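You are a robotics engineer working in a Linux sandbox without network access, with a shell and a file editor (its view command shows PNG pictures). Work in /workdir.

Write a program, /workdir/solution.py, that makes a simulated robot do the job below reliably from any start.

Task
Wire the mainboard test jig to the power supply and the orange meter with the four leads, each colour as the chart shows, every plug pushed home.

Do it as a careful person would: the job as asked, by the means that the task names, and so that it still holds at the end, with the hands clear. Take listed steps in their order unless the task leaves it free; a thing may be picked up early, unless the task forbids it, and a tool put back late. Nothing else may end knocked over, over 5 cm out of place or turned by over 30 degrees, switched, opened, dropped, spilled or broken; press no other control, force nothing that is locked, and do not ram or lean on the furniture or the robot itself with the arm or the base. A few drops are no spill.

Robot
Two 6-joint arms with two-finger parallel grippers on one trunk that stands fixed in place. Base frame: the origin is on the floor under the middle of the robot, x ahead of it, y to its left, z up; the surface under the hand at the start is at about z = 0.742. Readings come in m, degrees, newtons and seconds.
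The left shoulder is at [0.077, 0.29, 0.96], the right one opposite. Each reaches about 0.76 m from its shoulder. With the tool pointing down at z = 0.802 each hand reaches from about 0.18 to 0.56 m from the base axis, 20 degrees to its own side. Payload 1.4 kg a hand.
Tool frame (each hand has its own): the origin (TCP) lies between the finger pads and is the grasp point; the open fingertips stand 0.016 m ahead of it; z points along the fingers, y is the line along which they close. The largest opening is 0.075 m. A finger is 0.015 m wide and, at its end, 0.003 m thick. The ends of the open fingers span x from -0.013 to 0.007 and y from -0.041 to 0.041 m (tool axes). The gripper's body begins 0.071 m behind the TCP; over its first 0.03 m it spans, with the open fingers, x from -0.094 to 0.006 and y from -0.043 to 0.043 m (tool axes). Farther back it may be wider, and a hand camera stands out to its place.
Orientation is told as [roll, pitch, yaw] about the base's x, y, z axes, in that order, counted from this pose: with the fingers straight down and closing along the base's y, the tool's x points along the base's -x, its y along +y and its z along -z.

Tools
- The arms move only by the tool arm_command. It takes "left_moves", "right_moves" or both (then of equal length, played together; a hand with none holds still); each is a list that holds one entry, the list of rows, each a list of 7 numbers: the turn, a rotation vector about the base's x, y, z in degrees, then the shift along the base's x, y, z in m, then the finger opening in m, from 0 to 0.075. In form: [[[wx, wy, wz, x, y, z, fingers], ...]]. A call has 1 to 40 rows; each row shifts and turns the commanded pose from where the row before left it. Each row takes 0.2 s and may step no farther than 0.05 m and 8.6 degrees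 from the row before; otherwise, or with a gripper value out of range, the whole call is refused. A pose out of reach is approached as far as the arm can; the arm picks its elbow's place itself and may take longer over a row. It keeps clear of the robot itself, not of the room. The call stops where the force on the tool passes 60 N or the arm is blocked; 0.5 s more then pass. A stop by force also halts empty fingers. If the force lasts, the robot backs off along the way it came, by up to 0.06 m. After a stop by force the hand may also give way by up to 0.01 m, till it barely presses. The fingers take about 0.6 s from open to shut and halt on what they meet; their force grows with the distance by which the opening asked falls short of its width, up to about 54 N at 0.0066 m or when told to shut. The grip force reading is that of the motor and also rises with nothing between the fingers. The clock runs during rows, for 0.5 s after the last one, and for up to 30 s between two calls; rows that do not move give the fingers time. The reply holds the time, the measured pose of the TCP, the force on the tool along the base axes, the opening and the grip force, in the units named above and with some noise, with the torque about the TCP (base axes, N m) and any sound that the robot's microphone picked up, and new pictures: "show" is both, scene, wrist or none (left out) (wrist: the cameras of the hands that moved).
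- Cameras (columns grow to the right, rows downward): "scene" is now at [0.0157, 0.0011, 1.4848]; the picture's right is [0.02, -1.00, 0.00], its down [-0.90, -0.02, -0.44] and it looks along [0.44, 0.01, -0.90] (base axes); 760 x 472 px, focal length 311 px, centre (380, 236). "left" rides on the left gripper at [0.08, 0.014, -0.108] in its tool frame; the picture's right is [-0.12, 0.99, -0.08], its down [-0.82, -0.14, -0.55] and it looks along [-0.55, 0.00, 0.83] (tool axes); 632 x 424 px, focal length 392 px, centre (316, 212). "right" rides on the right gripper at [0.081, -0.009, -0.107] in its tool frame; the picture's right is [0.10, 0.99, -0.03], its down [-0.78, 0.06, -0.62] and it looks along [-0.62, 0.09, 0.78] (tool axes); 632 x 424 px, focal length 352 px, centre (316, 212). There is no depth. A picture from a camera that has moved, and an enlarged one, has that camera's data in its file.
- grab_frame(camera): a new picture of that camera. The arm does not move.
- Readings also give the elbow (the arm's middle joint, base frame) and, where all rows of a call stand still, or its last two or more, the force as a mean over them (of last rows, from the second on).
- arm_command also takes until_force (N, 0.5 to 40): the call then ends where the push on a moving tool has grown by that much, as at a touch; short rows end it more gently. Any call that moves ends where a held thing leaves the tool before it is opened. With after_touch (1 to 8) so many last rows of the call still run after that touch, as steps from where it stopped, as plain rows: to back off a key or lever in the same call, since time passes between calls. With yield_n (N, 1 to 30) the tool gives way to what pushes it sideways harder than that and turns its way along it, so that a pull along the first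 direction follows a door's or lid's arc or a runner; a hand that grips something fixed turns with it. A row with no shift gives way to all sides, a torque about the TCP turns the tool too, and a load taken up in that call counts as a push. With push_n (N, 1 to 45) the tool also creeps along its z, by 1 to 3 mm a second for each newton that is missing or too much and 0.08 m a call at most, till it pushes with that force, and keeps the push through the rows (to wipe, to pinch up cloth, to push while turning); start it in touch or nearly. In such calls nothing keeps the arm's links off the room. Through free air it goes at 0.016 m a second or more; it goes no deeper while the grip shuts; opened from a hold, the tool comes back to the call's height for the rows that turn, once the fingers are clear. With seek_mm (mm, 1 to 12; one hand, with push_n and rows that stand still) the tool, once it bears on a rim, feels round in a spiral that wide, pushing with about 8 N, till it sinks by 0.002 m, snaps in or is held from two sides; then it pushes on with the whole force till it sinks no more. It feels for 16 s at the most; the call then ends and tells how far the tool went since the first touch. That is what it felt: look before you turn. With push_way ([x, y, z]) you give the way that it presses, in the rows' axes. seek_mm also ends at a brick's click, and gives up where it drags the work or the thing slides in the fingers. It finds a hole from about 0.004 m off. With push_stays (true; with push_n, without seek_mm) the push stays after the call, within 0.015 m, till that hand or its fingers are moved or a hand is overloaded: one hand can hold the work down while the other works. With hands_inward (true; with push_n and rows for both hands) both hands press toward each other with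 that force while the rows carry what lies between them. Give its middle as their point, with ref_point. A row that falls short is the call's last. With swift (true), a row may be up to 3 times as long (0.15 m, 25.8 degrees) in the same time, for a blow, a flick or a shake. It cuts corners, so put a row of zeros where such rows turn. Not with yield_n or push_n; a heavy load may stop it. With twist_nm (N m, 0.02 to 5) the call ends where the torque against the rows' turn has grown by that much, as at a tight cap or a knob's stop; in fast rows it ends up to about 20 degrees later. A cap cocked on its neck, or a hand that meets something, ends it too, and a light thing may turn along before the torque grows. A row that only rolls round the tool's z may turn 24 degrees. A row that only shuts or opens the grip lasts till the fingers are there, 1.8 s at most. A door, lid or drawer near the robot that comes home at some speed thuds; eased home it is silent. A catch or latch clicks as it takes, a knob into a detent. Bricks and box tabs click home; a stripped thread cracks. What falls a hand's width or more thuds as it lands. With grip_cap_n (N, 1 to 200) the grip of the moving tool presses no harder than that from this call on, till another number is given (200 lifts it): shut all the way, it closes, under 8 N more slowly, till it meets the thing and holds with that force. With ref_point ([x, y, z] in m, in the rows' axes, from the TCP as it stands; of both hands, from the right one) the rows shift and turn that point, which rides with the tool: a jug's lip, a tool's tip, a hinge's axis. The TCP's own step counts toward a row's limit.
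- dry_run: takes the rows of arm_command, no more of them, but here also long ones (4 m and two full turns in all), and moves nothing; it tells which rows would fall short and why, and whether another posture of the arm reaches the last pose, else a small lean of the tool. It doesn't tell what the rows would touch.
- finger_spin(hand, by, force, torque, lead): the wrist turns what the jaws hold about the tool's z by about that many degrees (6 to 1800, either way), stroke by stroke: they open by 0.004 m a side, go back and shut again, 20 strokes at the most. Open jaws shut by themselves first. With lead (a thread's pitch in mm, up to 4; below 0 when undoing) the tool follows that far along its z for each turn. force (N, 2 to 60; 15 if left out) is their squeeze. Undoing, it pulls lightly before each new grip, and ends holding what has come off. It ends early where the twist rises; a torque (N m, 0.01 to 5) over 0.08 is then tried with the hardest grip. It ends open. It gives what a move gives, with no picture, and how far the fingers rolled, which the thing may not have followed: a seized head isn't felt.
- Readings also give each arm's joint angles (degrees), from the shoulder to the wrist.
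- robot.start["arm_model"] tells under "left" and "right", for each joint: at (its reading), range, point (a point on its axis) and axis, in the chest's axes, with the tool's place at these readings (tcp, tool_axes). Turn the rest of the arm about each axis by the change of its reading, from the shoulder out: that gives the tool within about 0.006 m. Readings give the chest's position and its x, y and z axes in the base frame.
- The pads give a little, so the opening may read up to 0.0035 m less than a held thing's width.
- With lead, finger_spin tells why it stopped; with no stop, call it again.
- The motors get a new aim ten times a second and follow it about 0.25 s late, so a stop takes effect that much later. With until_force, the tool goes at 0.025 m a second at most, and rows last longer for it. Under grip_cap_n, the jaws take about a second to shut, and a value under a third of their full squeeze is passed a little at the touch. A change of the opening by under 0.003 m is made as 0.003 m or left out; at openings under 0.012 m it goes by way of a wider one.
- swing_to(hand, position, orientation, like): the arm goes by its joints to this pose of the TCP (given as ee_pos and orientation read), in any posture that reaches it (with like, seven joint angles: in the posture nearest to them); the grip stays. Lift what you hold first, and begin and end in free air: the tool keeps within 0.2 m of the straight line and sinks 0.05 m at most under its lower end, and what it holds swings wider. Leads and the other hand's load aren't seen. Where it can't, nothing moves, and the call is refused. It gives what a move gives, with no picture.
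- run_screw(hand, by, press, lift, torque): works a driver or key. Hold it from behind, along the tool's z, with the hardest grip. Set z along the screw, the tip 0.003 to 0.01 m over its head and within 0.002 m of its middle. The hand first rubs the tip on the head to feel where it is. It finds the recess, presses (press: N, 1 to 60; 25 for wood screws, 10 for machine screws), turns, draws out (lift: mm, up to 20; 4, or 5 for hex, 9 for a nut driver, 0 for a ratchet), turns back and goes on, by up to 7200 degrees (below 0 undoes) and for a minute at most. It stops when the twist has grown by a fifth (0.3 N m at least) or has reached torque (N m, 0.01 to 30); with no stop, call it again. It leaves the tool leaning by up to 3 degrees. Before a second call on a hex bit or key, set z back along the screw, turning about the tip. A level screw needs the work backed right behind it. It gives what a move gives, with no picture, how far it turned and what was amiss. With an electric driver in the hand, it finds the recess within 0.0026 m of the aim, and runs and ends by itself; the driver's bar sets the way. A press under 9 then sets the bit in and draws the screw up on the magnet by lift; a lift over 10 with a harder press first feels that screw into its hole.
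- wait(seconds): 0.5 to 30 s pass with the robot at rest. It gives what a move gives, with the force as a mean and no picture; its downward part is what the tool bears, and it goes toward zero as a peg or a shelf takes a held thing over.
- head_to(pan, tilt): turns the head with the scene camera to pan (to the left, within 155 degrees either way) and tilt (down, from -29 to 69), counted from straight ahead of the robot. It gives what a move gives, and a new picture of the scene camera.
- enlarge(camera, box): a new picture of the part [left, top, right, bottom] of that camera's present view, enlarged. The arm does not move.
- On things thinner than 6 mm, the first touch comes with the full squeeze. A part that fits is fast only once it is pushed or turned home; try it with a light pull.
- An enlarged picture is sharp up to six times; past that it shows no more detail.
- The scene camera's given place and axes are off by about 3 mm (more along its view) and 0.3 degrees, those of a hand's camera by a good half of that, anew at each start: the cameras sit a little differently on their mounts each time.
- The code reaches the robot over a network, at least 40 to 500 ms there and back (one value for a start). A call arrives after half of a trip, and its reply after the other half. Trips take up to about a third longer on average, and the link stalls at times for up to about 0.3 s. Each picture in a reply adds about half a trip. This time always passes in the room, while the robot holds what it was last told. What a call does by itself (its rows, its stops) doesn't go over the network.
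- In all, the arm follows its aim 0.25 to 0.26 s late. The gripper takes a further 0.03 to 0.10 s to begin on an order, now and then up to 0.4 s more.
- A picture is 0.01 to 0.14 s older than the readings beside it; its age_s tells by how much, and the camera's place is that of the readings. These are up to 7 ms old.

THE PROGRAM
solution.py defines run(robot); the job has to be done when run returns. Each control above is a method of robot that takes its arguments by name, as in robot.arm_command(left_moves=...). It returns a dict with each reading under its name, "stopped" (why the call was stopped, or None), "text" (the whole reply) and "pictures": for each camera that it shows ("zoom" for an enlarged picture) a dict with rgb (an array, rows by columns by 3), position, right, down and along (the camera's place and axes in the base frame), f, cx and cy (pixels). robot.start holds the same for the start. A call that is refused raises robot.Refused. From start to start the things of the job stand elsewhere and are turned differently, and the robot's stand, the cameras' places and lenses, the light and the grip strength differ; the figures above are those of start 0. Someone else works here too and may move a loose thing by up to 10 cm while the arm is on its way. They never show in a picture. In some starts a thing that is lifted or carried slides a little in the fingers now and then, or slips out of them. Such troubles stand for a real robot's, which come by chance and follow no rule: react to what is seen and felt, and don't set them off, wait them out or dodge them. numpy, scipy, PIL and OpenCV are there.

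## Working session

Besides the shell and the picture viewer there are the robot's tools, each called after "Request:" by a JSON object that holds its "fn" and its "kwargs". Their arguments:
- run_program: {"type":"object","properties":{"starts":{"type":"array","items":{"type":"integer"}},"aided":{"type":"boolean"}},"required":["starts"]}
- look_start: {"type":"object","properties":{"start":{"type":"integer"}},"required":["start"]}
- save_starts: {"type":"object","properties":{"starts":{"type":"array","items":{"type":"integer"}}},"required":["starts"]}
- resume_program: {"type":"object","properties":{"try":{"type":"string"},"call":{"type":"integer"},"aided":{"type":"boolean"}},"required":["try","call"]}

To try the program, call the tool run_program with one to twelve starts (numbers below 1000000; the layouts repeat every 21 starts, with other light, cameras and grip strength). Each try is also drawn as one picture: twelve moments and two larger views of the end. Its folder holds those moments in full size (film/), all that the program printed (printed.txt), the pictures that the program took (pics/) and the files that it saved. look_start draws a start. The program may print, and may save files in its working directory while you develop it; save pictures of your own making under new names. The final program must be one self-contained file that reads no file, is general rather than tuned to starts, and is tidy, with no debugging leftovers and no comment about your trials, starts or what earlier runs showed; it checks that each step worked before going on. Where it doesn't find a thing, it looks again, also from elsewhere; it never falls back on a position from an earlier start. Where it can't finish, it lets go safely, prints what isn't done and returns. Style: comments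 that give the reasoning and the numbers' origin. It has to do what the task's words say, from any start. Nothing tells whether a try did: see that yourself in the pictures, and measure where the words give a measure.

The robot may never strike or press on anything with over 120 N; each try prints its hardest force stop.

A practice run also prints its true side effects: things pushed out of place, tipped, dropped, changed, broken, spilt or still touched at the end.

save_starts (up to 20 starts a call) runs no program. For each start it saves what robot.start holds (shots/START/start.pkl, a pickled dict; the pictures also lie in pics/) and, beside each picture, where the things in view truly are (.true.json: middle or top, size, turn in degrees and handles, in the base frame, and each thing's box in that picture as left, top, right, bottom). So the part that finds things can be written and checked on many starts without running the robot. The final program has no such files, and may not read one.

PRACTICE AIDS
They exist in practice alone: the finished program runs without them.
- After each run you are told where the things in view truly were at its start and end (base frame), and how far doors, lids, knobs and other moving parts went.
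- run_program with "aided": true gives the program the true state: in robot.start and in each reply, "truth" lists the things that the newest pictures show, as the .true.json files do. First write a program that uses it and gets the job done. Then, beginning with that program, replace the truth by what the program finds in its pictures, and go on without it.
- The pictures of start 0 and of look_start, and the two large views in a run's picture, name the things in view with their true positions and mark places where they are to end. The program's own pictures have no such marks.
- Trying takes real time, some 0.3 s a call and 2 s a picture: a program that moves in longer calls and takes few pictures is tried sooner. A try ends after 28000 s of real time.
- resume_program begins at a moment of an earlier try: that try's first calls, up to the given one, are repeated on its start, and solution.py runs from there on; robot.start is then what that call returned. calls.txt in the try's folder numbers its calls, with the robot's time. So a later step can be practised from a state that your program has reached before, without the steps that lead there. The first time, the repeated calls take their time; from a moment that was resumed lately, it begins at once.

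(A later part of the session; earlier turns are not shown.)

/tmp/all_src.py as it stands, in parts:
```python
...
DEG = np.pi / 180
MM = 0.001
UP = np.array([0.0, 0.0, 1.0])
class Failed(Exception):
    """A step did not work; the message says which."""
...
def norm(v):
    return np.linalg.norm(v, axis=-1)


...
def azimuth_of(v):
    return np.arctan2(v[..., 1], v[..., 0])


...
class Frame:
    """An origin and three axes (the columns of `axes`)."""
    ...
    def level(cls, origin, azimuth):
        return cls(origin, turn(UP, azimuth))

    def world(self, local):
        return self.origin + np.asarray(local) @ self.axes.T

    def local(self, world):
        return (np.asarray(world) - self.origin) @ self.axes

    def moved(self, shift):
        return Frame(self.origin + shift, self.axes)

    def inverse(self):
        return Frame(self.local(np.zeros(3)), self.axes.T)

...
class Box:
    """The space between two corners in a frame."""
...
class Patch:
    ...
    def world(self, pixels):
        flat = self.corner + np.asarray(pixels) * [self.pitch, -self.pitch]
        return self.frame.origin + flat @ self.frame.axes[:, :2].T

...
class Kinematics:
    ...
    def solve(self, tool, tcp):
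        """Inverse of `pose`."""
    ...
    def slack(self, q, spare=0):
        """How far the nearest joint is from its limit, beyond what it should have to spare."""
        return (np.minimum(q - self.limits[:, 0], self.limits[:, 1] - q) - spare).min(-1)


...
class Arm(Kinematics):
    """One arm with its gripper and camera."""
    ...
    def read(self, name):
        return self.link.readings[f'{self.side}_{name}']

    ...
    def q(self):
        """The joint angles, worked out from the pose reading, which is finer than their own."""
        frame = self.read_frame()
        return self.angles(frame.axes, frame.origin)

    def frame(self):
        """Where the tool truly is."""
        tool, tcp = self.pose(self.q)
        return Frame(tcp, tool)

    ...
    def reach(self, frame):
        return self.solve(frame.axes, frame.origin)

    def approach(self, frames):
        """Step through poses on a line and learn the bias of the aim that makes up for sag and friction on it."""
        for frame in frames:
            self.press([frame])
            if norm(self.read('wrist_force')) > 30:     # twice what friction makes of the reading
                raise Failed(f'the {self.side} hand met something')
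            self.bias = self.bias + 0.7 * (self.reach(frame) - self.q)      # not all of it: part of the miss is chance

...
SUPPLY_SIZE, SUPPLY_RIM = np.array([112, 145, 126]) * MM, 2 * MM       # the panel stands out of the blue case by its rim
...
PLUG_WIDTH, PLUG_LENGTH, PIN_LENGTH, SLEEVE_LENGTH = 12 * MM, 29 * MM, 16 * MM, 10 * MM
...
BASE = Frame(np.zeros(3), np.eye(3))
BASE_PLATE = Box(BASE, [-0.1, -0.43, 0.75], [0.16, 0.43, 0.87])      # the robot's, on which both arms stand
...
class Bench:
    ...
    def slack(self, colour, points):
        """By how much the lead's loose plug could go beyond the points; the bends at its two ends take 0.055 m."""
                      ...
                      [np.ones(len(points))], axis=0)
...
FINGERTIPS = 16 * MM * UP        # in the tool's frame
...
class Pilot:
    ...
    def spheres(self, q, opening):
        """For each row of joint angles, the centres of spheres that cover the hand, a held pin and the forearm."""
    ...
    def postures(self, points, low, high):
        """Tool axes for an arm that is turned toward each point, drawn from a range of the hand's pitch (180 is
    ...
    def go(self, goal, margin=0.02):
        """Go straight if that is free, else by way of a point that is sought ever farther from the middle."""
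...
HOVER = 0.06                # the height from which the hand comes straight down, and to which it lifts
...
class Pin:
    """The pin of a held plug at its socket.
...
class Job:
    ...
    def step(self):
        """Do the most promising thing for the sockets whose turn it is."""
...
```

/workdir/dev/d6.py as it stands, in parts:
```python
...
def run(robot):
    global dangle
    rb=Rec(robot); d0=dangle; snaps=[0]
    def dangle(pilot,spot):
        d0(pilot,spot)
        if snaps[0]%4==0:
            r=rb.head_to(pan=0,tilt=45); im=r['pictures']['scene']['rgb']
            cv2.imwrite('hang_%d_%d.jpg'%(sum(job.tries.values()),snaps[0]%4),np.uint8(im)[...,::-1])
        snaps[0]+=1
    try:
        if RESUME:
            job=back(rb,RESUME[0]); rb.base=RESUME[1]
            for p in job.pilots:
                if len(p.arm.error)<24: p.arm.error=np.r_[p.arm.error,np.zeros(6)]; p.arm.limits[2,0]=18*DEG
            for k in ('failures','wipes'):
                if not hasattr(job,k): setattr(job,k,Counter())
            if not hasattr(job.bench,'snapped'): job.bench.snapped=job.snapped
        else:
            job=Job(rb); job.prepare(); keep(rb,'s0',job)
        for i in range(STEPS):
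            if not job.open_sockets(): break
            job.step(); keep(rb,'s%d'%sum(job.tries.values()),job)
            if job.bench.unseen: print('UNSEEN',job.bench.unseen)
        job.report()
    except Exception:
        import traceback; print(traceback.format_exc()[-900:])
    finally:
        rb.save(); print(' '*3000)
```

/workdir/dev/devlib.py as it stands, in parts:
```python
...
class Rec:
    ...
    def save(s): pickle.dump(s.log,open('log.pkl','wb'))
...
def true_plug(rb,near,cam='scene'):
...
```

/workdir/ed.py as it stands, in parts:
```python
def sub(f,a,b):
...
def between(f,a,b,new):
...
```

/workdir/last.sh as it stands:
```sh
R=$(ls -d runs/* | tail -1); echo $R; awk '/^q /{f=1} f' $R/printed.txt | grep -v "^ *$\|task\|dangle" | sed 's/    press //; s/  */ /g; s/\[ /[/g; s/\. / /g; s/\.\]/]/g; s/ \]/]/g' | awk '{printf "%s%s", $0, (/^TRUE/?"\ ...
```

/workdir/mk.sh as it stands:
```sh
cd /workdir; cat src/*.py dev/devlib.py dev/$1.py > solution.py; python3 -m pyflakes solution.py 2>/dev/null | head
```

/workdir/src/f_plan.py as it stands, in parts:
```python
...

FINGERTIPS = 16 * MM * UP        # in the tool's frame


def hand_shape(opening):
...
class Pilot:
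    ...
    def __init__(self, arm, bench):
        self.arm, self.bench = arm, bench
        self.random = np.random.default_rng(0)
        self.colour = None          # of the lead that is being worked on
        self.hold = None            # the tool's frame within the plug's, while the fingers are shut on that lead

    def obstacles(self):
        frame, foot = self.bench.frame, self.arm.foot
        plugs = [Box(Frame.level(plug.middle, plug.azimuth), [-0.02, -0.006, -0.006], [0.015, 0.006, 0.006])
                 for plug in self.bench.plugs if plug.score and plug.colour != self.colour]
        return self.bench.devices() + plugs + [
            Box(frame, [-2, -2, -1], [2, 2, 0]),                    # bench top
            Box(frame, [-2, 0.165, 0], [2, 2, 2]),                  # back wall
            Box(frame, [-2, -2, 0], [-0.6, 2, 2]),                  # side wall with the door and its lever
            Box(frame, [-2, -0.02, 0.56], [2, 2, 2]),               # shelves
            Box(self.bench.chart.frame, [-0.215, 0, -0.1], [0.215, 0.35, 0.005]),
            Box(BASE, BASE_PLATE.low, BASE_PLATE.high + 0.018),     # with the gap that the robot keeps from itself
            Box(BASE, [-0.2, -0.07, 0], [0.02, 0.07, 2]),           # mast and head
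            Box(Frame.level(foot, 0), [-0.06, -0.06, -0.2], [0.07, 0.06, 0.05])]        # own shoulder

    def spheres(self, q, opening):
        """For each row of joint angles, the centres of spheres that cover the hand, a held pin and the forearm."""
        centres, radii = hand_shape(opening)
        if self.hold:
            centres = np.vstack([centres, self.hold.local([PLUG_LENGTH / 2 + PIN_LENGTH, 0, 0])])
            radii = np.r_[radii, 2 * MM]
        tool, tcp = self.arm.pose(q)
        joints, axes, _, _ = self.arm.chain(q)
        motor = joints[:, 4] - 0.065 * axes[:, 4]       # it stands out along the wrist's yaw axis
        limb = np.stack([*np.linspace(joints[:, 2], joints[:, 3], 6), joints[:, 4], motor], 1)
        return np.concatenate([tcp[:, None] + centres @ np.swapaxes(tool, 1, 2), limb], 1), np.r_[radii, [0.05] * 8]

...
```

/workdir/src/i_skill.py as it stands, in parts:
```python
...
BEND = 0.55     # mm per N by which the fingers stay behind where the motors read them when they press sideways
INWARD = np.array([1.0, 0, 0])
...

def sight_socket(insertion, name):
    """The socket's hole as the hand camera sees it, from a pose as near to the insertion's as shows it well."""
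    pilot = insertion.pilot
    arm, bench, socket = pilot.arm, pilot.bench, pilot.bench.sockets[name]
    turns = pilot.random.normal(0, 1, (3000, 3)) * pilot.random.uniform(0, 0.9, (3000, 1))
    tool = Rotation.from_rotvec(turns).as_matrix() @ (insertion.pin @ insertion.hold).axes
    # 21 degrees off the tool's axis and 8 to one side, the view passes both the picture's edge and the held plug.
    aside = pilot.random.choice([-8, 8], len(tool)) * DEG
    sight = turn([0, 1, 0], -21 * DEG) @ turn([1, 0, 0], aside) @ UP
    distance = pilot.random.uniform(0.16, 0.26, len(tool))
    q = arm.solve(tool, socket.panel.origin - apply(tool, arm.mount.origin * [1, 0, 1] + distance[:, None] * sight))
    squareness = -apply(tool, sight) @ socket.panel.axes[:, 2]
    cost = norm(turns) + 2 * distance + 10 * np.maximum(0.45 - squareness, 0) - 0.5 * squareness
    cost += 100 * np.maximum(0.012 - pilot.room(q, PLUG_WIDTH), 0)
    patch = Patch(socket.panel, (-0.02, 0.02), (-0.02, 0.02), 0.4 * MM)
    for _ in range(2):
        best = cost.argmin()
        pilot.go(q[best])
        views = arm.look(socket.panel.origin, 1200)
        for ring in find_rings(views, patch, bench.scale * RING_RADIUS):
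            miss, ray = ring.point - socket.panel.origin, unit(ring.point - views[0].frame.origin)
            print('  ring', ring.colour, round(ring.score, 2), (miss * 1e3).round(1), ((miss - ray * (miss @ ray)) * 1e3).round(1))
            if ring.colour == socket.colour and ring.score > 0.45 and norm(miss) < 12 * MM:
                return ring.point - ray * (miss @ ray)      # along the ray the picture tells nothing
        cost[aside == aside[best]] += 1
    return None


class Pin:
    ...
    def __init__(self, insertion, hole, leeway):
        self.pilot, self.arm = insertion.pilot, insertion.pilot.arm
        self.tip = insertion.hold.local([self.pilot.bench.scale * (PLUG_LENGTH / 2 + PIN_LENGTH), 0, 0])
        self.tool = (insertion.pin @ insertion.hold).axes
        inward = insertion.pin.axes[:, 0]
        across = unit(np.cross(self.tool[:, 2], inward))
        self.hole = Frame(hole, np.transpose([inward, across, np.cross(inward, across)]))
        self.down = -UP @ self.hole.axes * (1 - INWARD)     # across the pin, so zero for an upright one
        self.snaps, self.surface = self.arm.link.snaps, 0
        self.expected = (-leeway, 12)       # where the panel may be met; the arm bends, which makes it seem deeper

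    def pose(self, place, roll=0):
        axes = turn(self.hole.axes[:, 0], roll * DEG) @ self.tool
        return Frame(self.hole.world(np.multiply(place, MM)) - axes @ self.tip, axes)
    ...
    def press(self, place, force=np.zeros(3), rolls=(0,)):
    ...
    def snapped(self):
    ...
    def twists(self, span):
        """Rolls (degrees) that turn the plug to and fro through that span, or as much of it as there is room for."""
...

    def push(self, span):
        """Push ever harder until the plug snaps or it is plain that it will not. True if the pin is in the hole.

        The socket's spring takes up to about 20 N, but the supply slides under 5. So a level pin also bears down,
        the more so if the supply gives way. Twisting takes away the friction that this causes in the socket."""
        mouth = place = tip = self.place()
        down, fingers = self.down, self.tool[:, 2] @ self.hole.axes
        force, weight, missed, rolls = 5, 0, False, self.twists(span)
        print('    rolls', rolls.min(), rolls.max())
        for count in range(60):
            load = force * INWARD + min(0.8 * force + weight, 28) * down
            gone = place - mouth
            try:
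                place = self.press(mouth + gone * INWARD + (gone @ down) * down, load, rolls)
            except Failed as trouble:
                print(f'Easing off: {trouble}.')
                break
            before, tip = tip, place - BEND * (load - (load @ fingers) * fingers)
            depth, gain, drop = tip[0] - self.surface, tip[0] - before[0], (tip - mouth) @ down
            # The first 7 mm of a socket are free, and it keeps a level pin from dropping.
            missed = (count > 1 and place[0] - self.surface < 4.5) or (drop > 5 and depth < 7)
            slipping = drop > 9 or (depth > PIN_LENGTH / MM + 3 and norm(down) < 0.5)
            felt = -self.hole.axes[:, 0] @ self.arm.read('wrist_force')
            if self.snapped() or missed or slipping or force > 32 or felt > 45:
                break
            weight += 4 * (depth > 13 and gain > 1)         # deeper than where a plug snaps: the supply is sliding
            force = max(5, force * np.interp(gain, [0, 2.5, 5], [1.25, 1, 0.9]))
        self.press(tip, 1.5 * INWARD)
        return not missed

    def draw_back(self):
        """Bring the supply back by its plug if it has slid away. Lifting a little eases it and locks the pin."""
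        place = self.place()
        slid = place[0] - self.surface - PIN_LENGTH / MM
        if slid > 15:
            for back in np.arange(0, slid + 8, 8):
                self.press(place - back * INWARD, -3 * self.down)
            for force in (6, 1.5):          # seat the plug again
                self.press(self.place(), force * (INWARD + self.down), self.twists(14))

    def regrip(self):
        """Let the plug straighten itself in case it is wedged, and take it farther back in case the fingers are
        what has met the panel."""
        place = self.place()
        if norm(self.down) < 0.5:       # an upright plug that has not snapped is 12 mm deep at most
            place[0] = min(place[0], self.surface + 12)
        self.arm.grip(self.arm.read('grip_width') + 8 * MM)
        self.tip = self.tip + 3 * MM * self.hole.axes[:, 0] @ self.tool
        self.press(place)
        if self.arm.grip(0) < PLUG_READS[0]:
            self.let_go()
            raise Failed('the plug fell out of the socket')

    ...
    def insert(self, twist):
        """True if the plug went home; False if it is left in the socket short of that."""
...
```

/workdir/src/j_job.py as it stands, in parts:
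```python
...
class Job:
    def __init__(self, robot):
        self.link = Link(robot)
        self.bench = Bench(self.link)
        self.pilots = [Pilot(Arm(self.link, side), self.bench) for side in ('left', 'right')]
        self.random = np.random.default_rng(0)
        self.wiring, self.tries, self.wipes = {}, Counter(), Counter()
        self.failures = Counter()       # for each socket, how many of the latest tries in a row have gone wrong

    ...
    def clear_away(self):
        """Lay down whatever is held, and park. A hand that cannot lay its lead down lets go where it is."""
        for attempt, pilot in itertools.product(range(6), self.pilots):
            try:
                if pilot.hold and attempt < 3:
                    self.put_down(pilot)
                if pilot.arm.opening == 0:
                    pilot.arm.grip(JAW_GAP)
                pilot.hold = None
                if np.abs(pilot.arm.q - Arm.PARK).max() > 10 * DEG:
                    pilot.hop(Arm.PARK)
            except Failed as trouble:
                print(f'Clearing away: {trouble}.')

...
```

```bash
cd /workdir && cat t17.py; python3 t17.py runs/051_* runs/053_* | cut -c1-160 | tail -70
```

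```text
import sys,re,numpy as np
rows=[]
for R in sys.argv[1:]:
    cur=None
    for l in open(R+'/printed.txt'):
        m=re.match(r"((?:jig|supply|meter) .*) (red|black|blue|yellow) \[.*\('(left|right)', .*array\(\[(.*)\]\)",l)
        if m: cur=dict(R=R[-3:],name=m[1],side=m[3],ax=float(m[4].split(',')[0]),P=[],snap=None,pushes=0); rows.append(cur)
        elif cur and l.startswith('    press'): cur['P'].append([float(x) for x in re.findall(r'-?\d+\.?\d*',l)])
        elif cur and 'heard snap' in l and cur['snap'] is None: cur['snap']=len(cur['P'])
        elif cur and l.startswith('    rolls'): cur['pushes']+=1; cur['p0']=len(cur['P']); cur['rolls']=l.split()[1:]
        elif l.startswith('KEPT'): cur=None
S=[];D=[];F=[];L=[];C=[]
for r in rows:
    P=np.array(r['P'])
    if not len(P): continue
    sw=np.flatnonzero(P[:,3]==2.5); s=P[sw[0],5]
    lands=[P[i,5] for i in sw[:-1] if P[i-1,3]==0 and P[i+1,3]==2.5]; s=lands[0]
    S.append(s); L.append(len(lands)); 
    if len(lands)>1: C.append((r['R'],r['name'][-3:],r['snap'] is not None,np.round(np.array(lands)-s,1)[1:].tolist()))
    if r['snap'] is not None and r['snap']<len(P):
        if 'supply' in r['name']:
            Q=P[r['p0']:r['snap']+1]; print(r['R'],r['name'][-1],r['side'][0],r['ax'],r['rolls'],'s%.0f'%s,r['pushes'],' '.join('%.0f'%x for x in Q[:,5]-s),'F %.0f D %.0f'%tuple(Q[-1,3:5]))
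        else: D.append(P[r['snap']+1,5]-lands[-1]); F.append(P[r['snap'],3])
pc=lambda x:np.percentile(x,[0,2,10,50,90,98,100]).round(1)
print('surface',pc(S),np.sort(S)[:8],np.sort(S)[-5:]);print('depth',pc(D),'F',pc(F),'lands',np.bincount(L),'pushes',np.bincount([r['pushes'] for r in rows])); print(C)
import collections
B=collections.defaultdict(list)
for r in rows:
    P=np.array(r['P'])
    if r['snap'] is not None and r['snap']<len(P): B[r['R']].append(('S' if 'supply' in r['name'] else '')+'%.0f'%P[r['snap'],3])
for k in B: print(k,' '.join(B[k]))
t22 - l -0.64 ['-20.0', '20.0'] s3 1 4 5 7 9 10 11 11 12 15 F 13 D 11
t22 + l -0.64 ['-20.0', '20.0'] s4 4 -1 0 1 3 4 6 8 F 10 D 8
t24 + l -0.64 ['-30.0', '10.0'] s9 1 5 8 10 11 12 15 16 19 20 21 22 25 27 29 F 11 D 15
t24 - l -0.64 ['-20.0', '20.0'] s8 1 8 10 12 14 17 F 5 D 5
t25 + r -0.64 ['-20.0', '20.0'] s4 1 6 9 12 14 F 5 D 4
t25 - r -0.64 ['-20.0', '20.0'] s3 1 7 10 13 14 F 4 D 4
t26 + l -0.64 ['-20.0', '20.0'] s7 1 5 8 9 12 13 F 5 D 4
t26 - r -0.64 ['-12.0', '28.0'] s4 1 6 10 14 F 5 D 4
t27 - l -0.77 ['-6.0', '34.0'] s4 1 8 10 12 13 14 17 20 23 F 7 D 8
t27 + l -0.64 ['-24.0', '16.0'] s4 1 5 8 10 12 15 16 17 18 19 20 F 9 D 12
t30 - l -0.64 ['-20.0', '20.0'] s1 1 4 7 10 12 F 5 D 4
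t31 - r -0.64 ['-20.0', '20.0'] s2 1 4 8 10 10 11 13 15 F 8 D 7
t31 + r -0.64 ['-20.0', '20.0'] s3 1 4 8 10 10 11 14 F 8 D 6
t50 + l 0.96 ['-20.0', '20.0'] s1 2 4 7 10 12 14 F 6 D 5
t63 + r -0.87 ['-22.0', '18.0'] s3 1 9 11 13 14 16 F 6 D 4
t64 - l -0.64 ['-20.0', '20.0'] s2 1 8 10 13 15 F 5 D 4
t64 + l -0.64 ['-30.0', '10.0'] s2 1 4 5 7 8 11 14 F 8 D 6
t65 + l -0.64 ['-26.0', '14.0'] s1 1 6 10 14 F 5 D 4
t65 - l -0.64 ['-20.0', '20.0'] s4 1 5 5 5 6 9 13 14 F 8 D 7
t66 - l -0.64 ['-20.0', '20.0'] s2 1 8 11 13 F 4 D 4
t66 + l -0.64 ['-30.0', '10.0'] s2 1 6 10 13 15 F 5 D 4
t67 - r -0.64 ['-20.0', '20.0'] s2 1 5 8 10 11 13 14 F 6 D 5
t67 + r -0.64 ['-20.0', '20.0'] s3 1 5 8 11 13 F 5 D 4
t68 + l -0.64 ['-20.0', '20.0'] s6 1 5 6 7 7 8 10 12 13 F 12 D 9
t68 - l -0.64 ['-20.0', '20.0'] s4 1 5 6 8 10 11 12 14 F 9 D 7
t69 - l -0.64 ['-20.0', '20.0'] s3 1 5 9 10 12 12 15 16 F 8 D 7
t69 + l -0.64 ['-26.0', '14.0'] s2 1 6 9 12 15 F 5 D 4
t70 - r -0.64 ['-14.0', '26.0'] s5 1 6 10 11 12 14 16 F 6 D 6
t70 + r -0.64 ['-20.0', '20.0'] s2 1 4 8 10 11 11 15 F 7 D 6
t71 - l 0.98 ['-20.0', '20.0'] s1 1 8 11 14 16 19 21 24 F 6 D 7
t71 + r -0.64 ['-20.0', '20.0'] s4 2 29 F 5 D 4
t72 + l -0.64 ['-20.0', '20.0'] s1 1 7 9 10 11 12 13 15 F 9 D 7
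t73 - r -0.64 ['-20.0', '20.0'] s3 1 5 9 10 12 14 F 6 D 4
t73 + r -0.64 ['-20.0', '20.0'] s5 1 6 10 11 12 13 15 F 7 D 6
t86 + l -0.64 ['-26.0', '14.0'] s4 1 6 10 14 F 5 D 4
t86 - l -0.77 ['-16.0', '24.0'] s1 1 7 8 10 13 16 F 6 D 5
surface [-14.4 -10.5  -1.8   0.4   3.5   6.5   8.6] [-14.4 -12.7 -11.2 -10.8  -9.4  -6.5  -3.7  -3.2] [5.9 6.6 6.6 8.2 8.6]
depth [11.8 12.7 13.4 14.5 15.4 15.8 16. ] F [ 4.5  4.5  5.   8.2 12.9 18.7 21.8] lands [  0 144   6   6   1   4] pushes [ 20 153   4   0   1]
[('t22', 'y +', True, [-0.4, -0.9, -6.0, -5.5]), ('t22', 'r V', True, [0.3]), ('t25', 'GND', True, [0.2]), ('t27', 'REF', True, [0.0, -0.2]), ('t27', 'r V', Fal
t22 18 16 11 10 S13 S10 11 9
t24 11 16 11 21 S11 S5 10 13
t25 8 7 6 9 S5 S4 10 10
t26 6 4 5 5 S5 S5 5 5
t27 11 6 8 11 S7 S9
t30 5 5 5 7 S5 6 7
t31 17 22 19 11 S8 S8 10 13
t50 6 5 6 6 S6 5 4
t63 8 9 14 8 S6 10 11
t64 6 8 7 7 S5 S8 7 6
t65 7 4 6 5 S5 S8 8
t66 5 6 7 6 S4 S5 8 6
t67 12 12 10 9 S6 S5 11 11
t68 8 8 6 9 S12 S9 10 6
t69 8 10 7 10 S8 S5 5 8
t70 8 12 9 10 S6 S7 12 12
t71 6 7 9 11 S6 S5 7 7
t72 10 12 9 15 S9 12 17
t73 13 9 10 9 S6 S7 8 11
t86 5 8 5 4 S5 S6 5 6
```

```bash
cd /workdir && cat ed.py && python3 - <<'E'
import sys; sys.path.insert(0,'/workdir')
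from ed import *
sub('f_plan',"""        self.colour = None          # of the lead that is being worked on
""","""        self.mate = None            # the other arm's pilot
        self.colour = None          # of the lead that is being worked on
""")
sub('f_plan',"""        if self.hold:
            gaps.append(self.bench.slack(self.colour, self.arm.pose(q)[1]))
""","""        if self.hold:
            gaps.append(self.bench.slack(self.colour, self.arm.pose(q)[1]))
        if self.mate.hold:          # else the other arm is parked out of the way
            (others,), sizes = self.mate.spheres(self.mate.arm.q[None], PLUG_WIDTH)
            gaps += [(norm(centres - other) - radii).min(1) - size - SELF_GAP for other, size in zip(others, sizes)]
""")
sub('f_plan',"""            Box(BASE, BASE_PLATE.low, BASE_PLATE.high + 0.018),     # with the gap that the robot keeps from itself
""","""            Box(BASE, BASE_PLATE.low, BASE_PLATE.high + SELF_GAP),
""")
sub('f_plan',"""FINGERTIPS = 16 * MM * UP        # in the tool's frame
""","""FINGERTIPS = 16 * MM * UP       # in the tool's frame
SELF_GAP = 18 * MM              # the robot stops an arm this far short of its own parts
""")
sub('j_job',"""        self.random = np.random.default_rng(0)
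        self.wiring,""","""        self.pilots[0].mate, self.pilots[1].mate = self.pilots[::-1]
        self.random = np.random.default_rng(0)
        self.wiring,""")
sub('i_skill','''def sight_socket(insertion, name):''','''def hold_down_supply(pilot):
    """Bear down on the supply's top with the shut fingertips, which more than doubles what it takes to slide it.

    Returns the hand's pose, or None if it cannot get there."""
    arm, bench = pilot.arm, pilot.bench
    _, depth, height = bench.scale * SUPPLY_SIZE
    spots = bench.supply.world(pilot.random.uniform([-0.03, 0.05, height], [0.03, depth - 0.03, height], (1000, 3)))
    tools = pilot.postures(spots, [120, -35, -110], [220, 35, 110])
    room = np.min([pilot.room(arm.solve(tools, spots + rise * UP - tools @ FINGERTIPS), 0)
                   for rise in (0.02, HOVER)], axis=0)
    best = np.argmin(tools[:, 2, 2] - 50 * np.minimum(room, 0.015))     # upright, if there is room
    if room[best] < 0.01:
        return None
    pose = Frame(spots[best] - tools[best] @ FINGERTIPS, tools[best])
    arm.opening = 0
    try:
        pilot.go(arm.reach(pose.moved(HOVER * UP)))
        arm.approach([pose.moved(share * HOVER * UP) for share in (0.6, 0.35, 0.2)])
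        arm.press([pose])
        arm.press([pose], -25 * UP, FINGERTIPS)
    except Failed as trouble:
        print(f'The supply cannot be held down: {trouble}.')
        return None
    return pose


def sight_socket(insertion, name):''')
between('i_skill','    def push(self, span):','    def regrip(self):','''    def push(self, span):
        """Push ever harder until the plug snaps or it is plain that it will not. True if the pin is in the hole.

        The socket's spring takes up to about 20 N, but the supply slides under 5. So a level pin also bears down,
        the more so if the supply gives way. Twisting takes away the friction that this causes in the socket."""
        mouth = place = tip = self.place()
        down, fingers = self.down, self.tool[:, 2] @ self.hole.axes
        force, share, missed, rolls = 5, 0.8, False, self.twists(span)
        print('    rolls', rolls.min(), rolls.max())
        for count in range(60):
            load = force * INWARD + (2 if self.brace else min(share * force, 28)) * down
            gone = place - mouth
            try:
                place = self.press(mouth + gone * INWARD + (gone @ down) * down, load, rolls)
            except Failed as trouble:
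                print(f'Easing off: {trouble}.')
                break
            before, tip = tip, place - BEND * (load - (load @ fingers) * fingers)
            depth, gain, drop = tip[0] - self.surface, tip[0] - before[0], (tip - mouth) @ down
            # The first 7 mm of a socket are free, and it keeps a level pin from dropping.
            missed = (count > 1 and place[0] - self.surface < 4.5) or (drop > 5 and depth < 7)
            felt = -self.hole.axes[:, 0] @ self.arm.read('wrist_force')
            if self.snapped() or missed or drop > 9 or depth > self.deepest or force > 32 or felt > 45:
                break
            if depth > 13 and gain > 1:         # deeper than where a plug snaps: the supply is sliding
                share = min(share + 0.15, 1.4)
            force = max(5, force * np.interp(gain, [0, 2.5, 5], [1.25, 1, 0.9]))
        self.press(tip, 1.5 * INWARD)
        return not missed

    def steady_supply(self):
        """Have the other hand hold the supply if it can. If not, the supply may slide for a while and is drawn back."""
        self.draw_back()
        self.brace = hold_down_supply(self.pilot.mate)
        self.deepest = self.place()[0] - self.surface + (15 if self.brace else 30)
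        print('    brace', bool(self.brace))

    def draw_back(self):
        """Bring the supply back by its plug if it has slid away. Lifting a little eases it and locks the pin."""
        if self.brace:
            self.pilot.mate.arm.press([self.brace, self.brace.moved(HOVER * UP)])
        place = self.place()
        slid = place[0] - self.surface - PIN_LENGTH / MM
        if slid > 15:
            for back in np.arange(0, slid + 8, 8):
                self.press(place - back * INWARD, -3 * self.down)
            for force in (6, 1.5):          # seat the plug again
                self.press(self.place(), force * (INWARD + self.down), self.twists(14))

''')
sub('i_skill',"""        self.expected = (-leeway, 12)       # where the panel may be met; the arm bends, which makes it seem deeper
""","""        self.expected = (-leeway, 12)       # where the panel may be met; the arm bends, which makes it seem deeper
        self.deepest = PIN_LENGTH / MM + 3  # beyond this, the plug slips in the fingers or the device slides
        self.brace = None                   # the pose in which the other hand holds the device
""")
sub('i_skill',"""            for _ in range(2):
                if not self.snapped():
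                    self.regrip()
                    self.push(40)
""","""            level = norm(self.down) > 0.5
            for remedy in [self.steady_supply, self.regrip] * 2 if level else [self.regrip] * 2:
                if not self.snapped():
                    remedy()
                    self.push(40)
""")
E
sed -n '/    def insert/,$p' src/i_skill.py
```

```text
def sub(f,a,b):
    f='/workdir/src/'+f+'.py'; s=open(f).read(); assert s.count(a)==1,(f,a,s.count(a)); open(f,'w').write(s.replace(a,b))
def between(f,a,b,new):
    f='/workdir/src/'+f+'.py'; s=open(f).read(); i=s.index(a); j=s.index(b,i) if b else len(s); open(f,'w').write(s[:i]+new+s[j:])
    def insert(self, twist):
        """True if the plug went home; False if it is left in the socket short of that."""
        self.pilot.hop(self.arm.reach(self.pose([-24, 0, -10])))
        try:
            self.enter(twist)
            level = norm(self.down) > 0.5
            for remedy in [self.steady_supply, self.regrip] * 2 if level else [self.regrip] * 2:
                if not self.snapped():
                    remedy()
                    self.push(40)
            self.draw_back()
        except Failed as trouble:
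            # A plug that is in has to be left there: pulling at it would lift the meter out of its cradle.
            if not self.pilot.hold or self.place()[0] < self.surface + 5:
                raise
            print(f'Leaving the plug as it is: {trouble}.')
        self.let_go()
        return self.snapped()
```

```bash
cd /workdir && python3 - <<'E'
import sys; sys.path.insert(0,'/workdir')
from ed import *
sub('f_plan',"""        if self.mate.hold:          # else the other arm is parked out of the way
""","""        if not self.mate.parked():
""")
sub('f_plan',"""    def obstacles(self):
""","""    def parked(self):
        return np.abs(self.arm.q - Arm.PARK).max() < 10 * DEG

    def obstacles(self):
""")
sub('j_job',"""                if np.abs(pilot.arm.q - Arm.PARK).max() > 10 * DEG:
""","""                if not pilot.parked():
""")
sub('i_skill',"""                    remedy()
                    self.push(40)
""","""                    remedy()
                    if not self.push(40):
                        self.press([-24, *self.place()[1:]])
                        raise Failed('the pin came out of the hole again')
""")
E
sed -i "s/            if not hasattr(job.bench,'snapped')/            job.pilots[0].mate, job.pilots[1].mate = job.pilots[::-1]\n            if not hasattr(job.bench,'snapped')/" dev/d6.py; bash mk.sh d6
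```

```text
(no output)
```

Request:
{"fn": "resume_program", "kwargs": {"try": "053_start72", "call": 345}}

```text
start 72: the program ran to its end; ended at 877 s after 105 calls; force stops 0; side effects: none; picture: runs/060_start72/film.png
truly, at the start (base frame, m): red patch lead middle [0.444, 0.022, 0.742]; red banana plug middle [0.469, 0.252, 0.745], turned -15.0 degrees; red banana plug middle [0.381, -0.178, 0.745], turned -74.0 degrees; yellow patch lead middle [0.379, -0.215, 0.742]; yellow banana plug middle [0.401, 0.019, 0.745], turned -5.0 degrees; yellow banana plug middle [0.36, -0.45, 0.745], turned -5.0 degrees; black patch lead middle [0.327, 0.059, 0.743]; black banana plug middle [0.396, 0.271, 0.745], turned -30.0 degrees; black banana plug middle [0.339, -0.169, 0.745], turned 0.0 degrees; blue patch lead middle [0.292, -0.138, 0.742]; blue banana plug middle [0.347, 0.068, 0.745], turned 14.0 degrees; blue banana plug middle [0.259, -0.359, 0.745], turned -18.0 degrees; orange meter middle [0.461, -0.387, 0.757], turned -104.0 degrees; small power supply middle [0.592, 0.193, 0.8], turned -97.0 degrees
truly, at the end (base frame, m): red patch lead middle [0.51, 0.056, 0.774]; red banana plug middle [0.515, -0.001, 0.776], turned 64.0 degrees; red banana plug middle [0.44, 0.242, 0.745], turned 54.0 degrees; yellow patch lead middle [0.324, -0.237, 0.777]; yellow banana plug middle [0.467, -0.189, 0.774], turned 28.0 degrees; yellow banana plug middle [0.253, -0.406, 0.745], turned -145.0 degrees; black patch lead middle [0.465, 0.06, 0.763]; black banana plug middle [0.502, -0.055, 0.774], turned 58.0 degrees; black banana plug middle [0.551, 0.207, 0.771], turned 84.0 degrees; blue patch lead middle [0.354, -0.206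, 0.787]; blue banana plug middle [0.481, -0.136, 0.774], turned 29.0 degrees; blue banana plug middle [0.311, -0.387, 0.745], turned -158.0 degrees; door lever middle [0.277, 0.626, 1.02], turned to -0.0 degrees (shut 0.0, open 40.0)
truly, parts that move: door lever turns from 0 (shut) to 40 (open) degrees: -0 at the start, -0 to -0 on the way, -0 at the end
```

```bash
cd /workdir && grep -v "^ *$" runs/060_start72/printed.txt | awk '/rolls/{f=1} f' | cut -c1-150 | sed 's/  */ /g' | head -70
```

```text
 rolls -10.0 30.0
 press [11.1 1.8 -1.3] 5 4 [17. 2.9 -2.3] [-1. -5. 4.]
 press [17. 1.9 -1.3] 5 4 [20.5 1.6 -0.8] [-1. -6. 4.]
 press [20.5 2. -1.2] 5 4 [22.3 1.6 0. ] [-5. -5. -2.]
 press [22.3 2.4 -0.7] 5.3 5.1 [26.4 1.4 0.6] [-5. -4. -3.]
 press [26.4 2.6 -0.5] 5 5.5 [30.5 2. 0.2] [-2. -7. 0.]
 press [30.5 -0.1 0.3] 1.5 0 [30.5 -1.4 0.5] [-3. -2. -1.]
 brace True
 rolls -10.0 30.0
 press [30.6 -1.3 0.9] 5 2 [33.3 -0.9 0.7] [-4. -2. 0.]
 press [33.3 -1.2 1. ] 5.3 2 [35.1 -0.4 1. ] [-6. -4. 1.]
['right hand out of reach, approached as far as the arm can: row 8 (row 8: the arm would meet the other arm; short by 0.002 m and 5.0 degrees)']
 press [35.1 -0.8 1.4] 5.7 2 [36.5 0.1 1.9] [-18. 4. -15.]
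['right hand out of reach, approached as far as the arm can: row 10 (row 10: the arm would meet the other arm; short by 0.002 m and 4.0 degrees)']
 press [36.5 -0.1 2.1] 6.3 2 [38.2 -0.7 2.1] [-12. 1. -8.]
['right hand out of reach, approached as far as the arm can: row 10 (row 10: the arm would meet the other arm; short by 0.002 m and 4.0 degrees)']
 press [38.2 -0.4 1.8] 6.9 2 [39.7 -0.2 1.5] [-13. 2. -8.]
['right hand out of reach, approached as far as the arm can: row 10 (row 10: the arm would meet the other arm; short by 0.002 m and 4.0 degrees)']
 press [39.7 -0.5 1.8] 7.7 2 [41.3 -0.3 1.5] [-16. 4. -11.]
['right hand out of reach, approached as far as the arm can: row 10 (row 10: the arm would meet the other arm; short by 0.002 m and 4.0 degrees)']
 press [41.3 -0.5 1.7] 8.5 2 [43.5 -0.3 1.4] [-14. 2. -8.]
['right hand out of reach, approached as far as the arm can: row 10 (row 10: the arm would meet the other arm; short by 0.002 m and 4.0 degrees)']
 press [43.5 -0.6 1.7] 9 2 [45.5 -0.6 1.3] [-15. 4. -8.]
['right hand out of reach, approached as far as the arm can: row 10 (row 10: the arm would meet the other arm; short by 0.002 m and 4.0 degrees)']
 press [45.5 -0.8 1.4] 9.6 2 [46.8 -0.1 0.6] [-13. 2. -7.]
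['right hand out of reach, approached as far as the arm can: row 10 (row 10: the arm would meet the other arm; short by 0.002 m and 3.0 degrees)']
 press [46.8 -0.9 1.3] 10.7 2 [50.9 1.3 -1.2] [-12. 1. -2.]
 press [48.8 0.6 1.3] 1.5 0 [47.8 -0.3 2.1] [-11. 5. -11.]
 press [47.8 -0.3 2.1] 0 0 [48.3 2.3 2.1] [ 2. -2. 4.]
 rolls -10.0 30.0
['right hand out of reach, approached as far as the arm can: row 11 (row 11: the arm would meet the other arm; short by 0.007 m and 7.0 degrees)']
 press [48.6 -1. 0.5] 5 2 [51.1 2. -1.9] [-12. 3. -10.]
['right hand out of reach, approached as far as the arm can: row 1 (row 1: the arm would meet the other arm; short by 0.007 m and 2.0 degrees)']
 press [50.3 1.3 -1. ] 1.5 0 [50.7 1.7 -2.3] [-2. -3. 2.]
 press [50.7 1.7 -2.2] -0 3 [50.9 -0.1 -2.4] [-1. -1. 4.]
 press [42.7 1.7 -2.2] -0 3 [47.5 1.3 -4.8] [ 4. -1. 9.]
 press [34.7 1.7 -2.2] -0 3 [41.4 2.3 -5.6] [ 5. -1. 9.]
 press [26.7 1.7 -2.2] -0 3 [35.6 4. -8.2] [ 7. -2. 9.]
 press [18.7 1.7 -2.2] -0 3 [29.5 5.5 -9.5] [ 7. -1. 7.]
 press [29.5 5.5 -9.5] 6 6 [ 35. 17.9 -14.4] [-0. -7. 0.]
 press [ 35. 17.9 -14.4] 1.5 1.5 [ 35.6 18.4 -16.4] [-2. -4. -0.]
 brace True
 rolls -10.0 30.0
 press [ 35.4 18.4 -16.1] 5 2 [ 39.9 22. -20.4] [-4. -3. -2.]
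 press [ 39.9 18. -16.5] 5 2 [ 44.6 23.4 -21.8] [-7. -3. -4.]
 press [ 44.6 18. -16.6] 5 2 [ 49.4 23.3 -22. ] [-2. -5. 2.]
 press [ 49.4 17.9 -16.7] 5 2 [ 53.8 22.9 -21.8] [ 3. -7. 8.]
 press [ 53.1 22.2 -20.9] 1.5 0 [ 52.5 21.3 -22.1] [ 3. -3. 7.]
 press [ 52.5 21.3 -22.1] 0 0 [ 57.3 26.3 -26.2] [1. 0. 1.]
supply -: the plug fell out of the socket.
KEPT s5 at call 450 t 0 cpu 9
Not done: supply - has no plug; supply + has no plug; meter COM has no plug; meter V has no plug.
```

View /workdir/runs/060_start72/film.png

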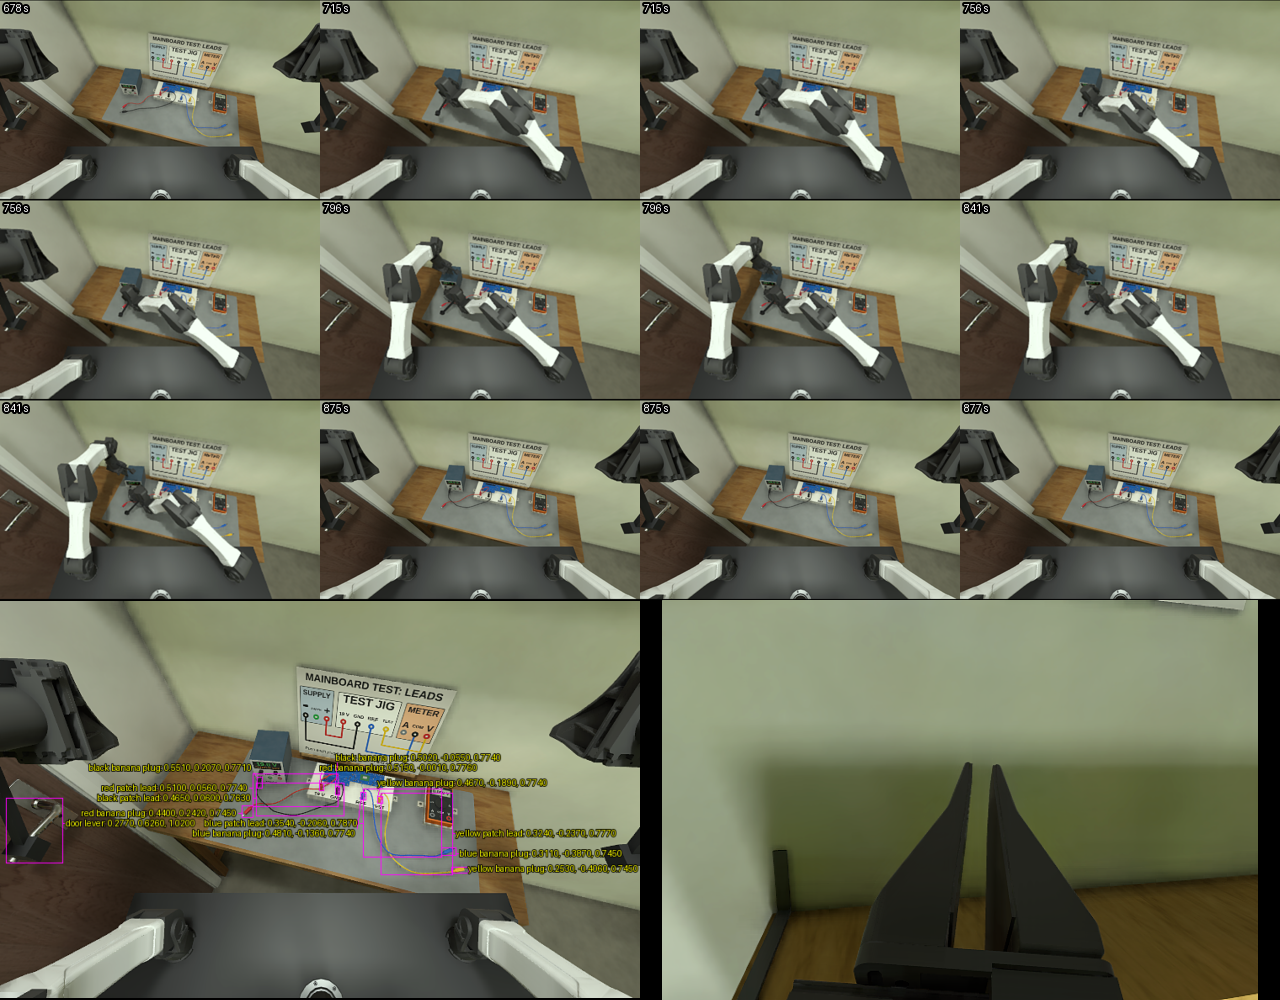

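```bash
cd /workdir && cat > dev/d15.py <<'E'
RESUME=('/workdir/runs/053_start72/s4.pkl',345)
def run(robot):
    rb=Rec(robot)
    try:
        job=back(rb,RESUME[0]); rb.base=RESUME[1]
        job.pilots[0].mate, job.pilots[1].mate = job.pilots[::-1]
        if not hasattr(job.bench,'snapped'): job.bench.snapped=job.snapped
        b=job.bench; p0=Pin.press; n=[0]; t0=Pin.twists
        def tell(pin):
            g=rb.grab_frame(camera=pin.arm.side); t=true_plug(rb,pin.arm.frame().origin); s=[x for x in g['truth'] if 'supply' in x['name']][0]
            S=Frame.level(s['centre'],s['yaw']*DEG); h=pin.arm.frame()@pin.pilot.hold.inverse(); ax=h.axes[:,0]@S.axes
            print('TRUE plug',(S.local(t['centre'])*1e3).round(),'yaw',(t['yaw']-s['yaw']+90)%180-90,'tilt',t['tilt'],'hand',(S.local(h.world([0.008,0,0]))*1e3).round(),round(azimuth_of(ax)/DEG-90),round(np.arcsin(ax[2])/DEG),'sup',s['centre'][:2],s['yaw'],'w',pin.arm.read('grip_width'),pin.pilot.mate.arm.read('wrist_force')[2])
        def twists(pin,span):
            print('q',np.degrees(pin.arm.q).round(),'bias',np.degrees(pin.arm.bias).round(1)); tell(pin); n[0]+=1; return t0(pin,span)
        def press(pin,*a,**k):
            r=p0(pin,*a,**k)
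            if n[0]: n[0]+=1; tell(pin)
            if n[0]>24: raise KeyError
            return r
        Pin.press=press; Pin.twists=twists
        job.step()
    except Exception:
        import traceback; print(traceback.format_exc()[-100:])
    finally:
        rb.save(); print(' '*3000)
E
bash mk.sh d15; sed -i 's/task\\|dangle/task\\|dangle\\|out of reach/' last.sh; cat t14.py
```

```text
exec(open('/workdir/dev/off.py').read())
ims=[]
for a in sys.argv[1:]:
    R,ks=a.split(':'); S=sights(R)
    for k in ks.split(','):
        f=S[int(k)][0]; im=loadview(f).rgb.copy(); cv2.putText(im,R[5:]+' '+os.path.basename(f),(5,20),0,0.6,(255,0,255),2); ims.append(im)
show(ims,2)
```

Request:
{"fn": "resume_program", "kwargs": {"try": "053_start72", "call": 345, "aided": true}}

```text
start 72: the program ran to its end; ended at 831 s after 103 calls; force stops 1, the hardest at 76 N; side effects: none; picture: runs/061_start72/film.png
truly, at the start (base frame, m): red patch lead middle [0.444, 0.022, 0.742]; red banana plug middle [0.469, 0.252, 0.745], turned -15.0 degrees; red banana plug middle [0.381, -0.178, 0.745], turned -74.0 degrees; yellow patch lead middle [0.379, -0.215, 0.742]; yellow banana plug middle [0.401, 0.019, 0.745], turned -5.0 degrees; yellow banana plug middle [0.36, -0.45, 0.745], turned -5.0 degrees; black patch lead middle [0.327, 0.059, 0.743]; black banana plug middle [0.396, 0.271, 0.745], turned -30.0 degrees; black banana plug middle [0.339, -0.169, 0.745], turned 0.0 degrees; blue patch lead middle [0.292, -0.138, 0.742]; blue banana plug middle [0.347, 0.068, 0.745], turned 14.0 degrees; blue banana plug middle [0.259, -0.359, 0.745], turned -18.0 degrees; orange meter middle [0.461, -0.387, 0.757], turned -104.0 degrees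; small power supply middle [0.592, 0.193, 0.8], turned -97.0 degrees
truly, at the end (base frame, m): red patch lead middle [0.508, 0.055, 0.774]; red banana plug middle [0.515, -0.001, 0.775], turned 64.0 degrees; red banana plug middle [0.436, 0.239, 0.745], turned 58.0 degrees; yellow patch lead middle [0.324, -0.237, 0.777]; yellow banana plug middle [0.467, -0.189, 0.774], turned 28.0 degrees; yellow banana plug middle [0.253, -0.406, 0.745], turned -145.0 degrees; black patch lead middle [0.486, 0.094, 0.772]; black banana plug middle [0.554, 0.261, 0.771], turned 72.0 degrees; blue patch lead middle [0.354, -0.206, 0.787]; blue banana plug middle [0.481, -0.136, 0.774], turned 29.0 degrees; blue banana plug middle [0.311, -0.387, 0.745], turned -158.0 degrees; door lever middle [0.277, 0.626, 1.02], turned to -0.0 degrees (shut 0.0, open 40.0)
truly, parts that move: door lever turns from 0 (shut) to 40 (open) degrees: -0 at the start, -0 to -0 on the way, -0 at the end
```

```bash
cd /workdir && bash last.sh | cut -c1-200
```

```text
runs/061_start72
q [54 76 39 9 29 65] bias [-0.1 0 -0.2 0.7 -0.6 -0.2] || TRUE plug [-33 -80 -29] yaw 1.0 tilt 90 hand [-29 -75 -28] 0 0 sup [0.593, 0.193] -98.0 w 0.0102 -1.5
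 rolls -10.0 30.0 || [10.6 1.1 -0.6] 5 4 [16 2.3 -1.2] [-0 -2 1] || TRUE plug [-34 -75 -29] yaw 1.0 tilt 90 hand [-27 -70 -29] 0 0 sup [0.593, 0.193] -98.0 w 0.0102 -1.6
[16 1.4 -0.3] 5 4 [19 2.1 -0.3] [-3 -5 -0] || TRUE plug [-32 -75 -29] yaw 3.0 tilt 90 hand [-26 -68 -29] 2 0 sup [0.594, 0.194] -99.0 w 0.0102 -1.9
[19 1.7 0] 5 4 [21.6 1.3 0.5] [-6 -3 -3] || TRUE plug [-34 -75 -29] yaw 3.0 tilt 90 hand [-26 -68 -29] 2 0 sup [0.596, 0.194] -99.0 w 0.0102 -1.5
[21.6 1.7 0] 5 4.8 [23.3 2.4 1.6] [-10 -3 -10] || TRUE plug [-33 -74 -29] yaw 3.0 tilt 90 hand [-25 -67 -31] 2 0 sup [0.597, 0.195] -99.0 w 0.0102 -1.5
[23.3 2.9 1.2] 5.4 5.9 [28.3 1.4 2] [-1 -7 2] || TRUE plug [-33 -75 -29] yaw 2.0 tilt 91 hand [-25 -69 -30] 2 0 sup [0.603, 0.194] -100.0 w 0.0102 -2.3
[28.2 -0.9 2] 1.5 0 [28 -2.2 2.5] [-7 3 -8] || TRUE plug [-33 -75 -29] yaw 3.0 tilt 90 hand [-27 -69 -28] 3 0 sup [0.603, 0.195] -100.0 w 0.0102 -1.4
 brace True || q [52 79 33 11 26 65] bias [-0.1 0 -0.2 0.7 -0.6 -0.2] || TRUE plug [-32 -75 -29] yaw 3.0 tilt 90 hand [-27 -69 -28] 3 -1 sup [0.603, 0.195] -100.0 w 0.0102 29.4
 rolls -10.0 30.0 || [28 -2.2 2.8] 5 2 [30.6 -1.1 1.9] [-5 -3 -1] || TRUE plug [-33 -75 -29] yaw 2.0 tilt 91 hand [-26 -67 -29] 2 0 sup [0.604, 0.195] -100.0 w 0.0102 29.9
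[30.6 -2.1 2.9] 5.3 2 [33.1 -1.3 2.9] [-7 -4 -1] || TRUE plug [-32 -75 -29] yaw 3.0 tilt 90 hand [-26 -66 -29] 3 0 sup [0.605, 0.195] -101.0 w 0.0102 29.0
[33.1 -1.7 3.3] 5.4 2 [34.5 -2.1 3.3] [-4 -7 5] || TRUE plug [-32 -75 -29] yaw 2.0 tilt 90 hand [-27 -66 -29] 3 0 sup [0.606, 0.195] -101.0 w 0.0102 28.7
[34.5 -1.9 3.1] 5.9 2 [36.1 -2 3.6] [-4 -6 5] || TRUE plug [-32 -75 -29] yaw 3.0 tilt 90 hand [-26 -66 -29] 4 -1 sup [0.607, 0.195] -102.0 w 0.0102 28.9
[36.1 -1.7 3.3] 6.6 2 [36.8 -1.2 3.6] [-9 -4 1] || TRUE plug [-32 -75 -29] yaw 3.0 tilt 90 hand [-25 -65 -29] 4 -1 sup [0.607, 0.195] -102.0 w 0.0102 27.9
[36.8 -1.3 3.7] 7.8 2 [36.8 -1.1 3.7] [-8 -4 1] || TRUE plug [-32 -75 -29] yaw 3.0 tilt 90 hand [-25 -65 -29] 4 -1 sup [0.607, 0.195] -102.0 w 0.0102 28.6
[36.8 -1.2 3.8] 9.8 2 [36.8 -1.1 3.7] [-8 -4 1] || TRUE plug [-32 -75 -29] yaw 3.0 tilt 90 hand [-25 -65 -29] 4 -1 sup [0.607, 0.195] -102.0 w 0.0102 29.6
[36.8 -1.2 3.8] 12.2 2 [36.7 -1.2 3.8] [-9 -4 -0] || TRUE plug [-32 -75 -29] yaw 3.0 tilt 90 hand [-25 -65 -29] 4 -1 sup [0.607, 0.195] -102.0 w 0.0102 29.5
[36.7 -1.2 3.8] 15.3 2 [36.7 -1.2 3.8] [-8 -4 0] || TRUE plug [-32 -75 -29] yaw 3.0 tilt 90 hand [-25 -65 -29] 4 -1 sup [0.607, 0.195] -102.0 w 0.0102 28.5
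[36.7 -1.2 3.8] 19.1 2 [36.7 -1.2 3.8] [-9 -4 0] || TRUE plug [-32 -75 -29] yaw 3.0 tilt 90 hand [-25 -65 -29] 4 -1 sup [0.607, 0.195] -102.0 w 0.0102 29.0
[36.7 -1.2 3.8] 23.8 2 [36.7 -1.2 3.8] [-7 -4 0] || TRUE plug [-32 -75 -29] yaw 3.0 tilt 90 hand [-25 -65 -29] 4 -1 sup [0.607, 0.195] -102.0 w 0.0102 29.5
[36.7 -1.2 3.8] 29.8 2 [36.7 -1.2 3.8] [-8 -3 0] || TRUE plug [-32 -75 -29] yaw 3.0 tilt 90 hand [-25 -65 -29] 4 -1 sup [0.607, 0.195] -102.0 w 0.0102 28.4
[36.7 -1.2 3.8] 37.3 2 [36.7 -1.3 3.9] [-9 -4 0] || TRUE plug [-32 -75 -29] yaw 3.0 tilt 90 hand [-25 -65 -29] 4 -1 sup [0.607, 0.195] -102.0 w 0.0102 28.8
 [434] heard None stopped stopped in row 5 (right hand): the force on the tool passed its limit at 76 N (the readings are from after the stop); the commanded pose is now the measured one || Leaving th
```

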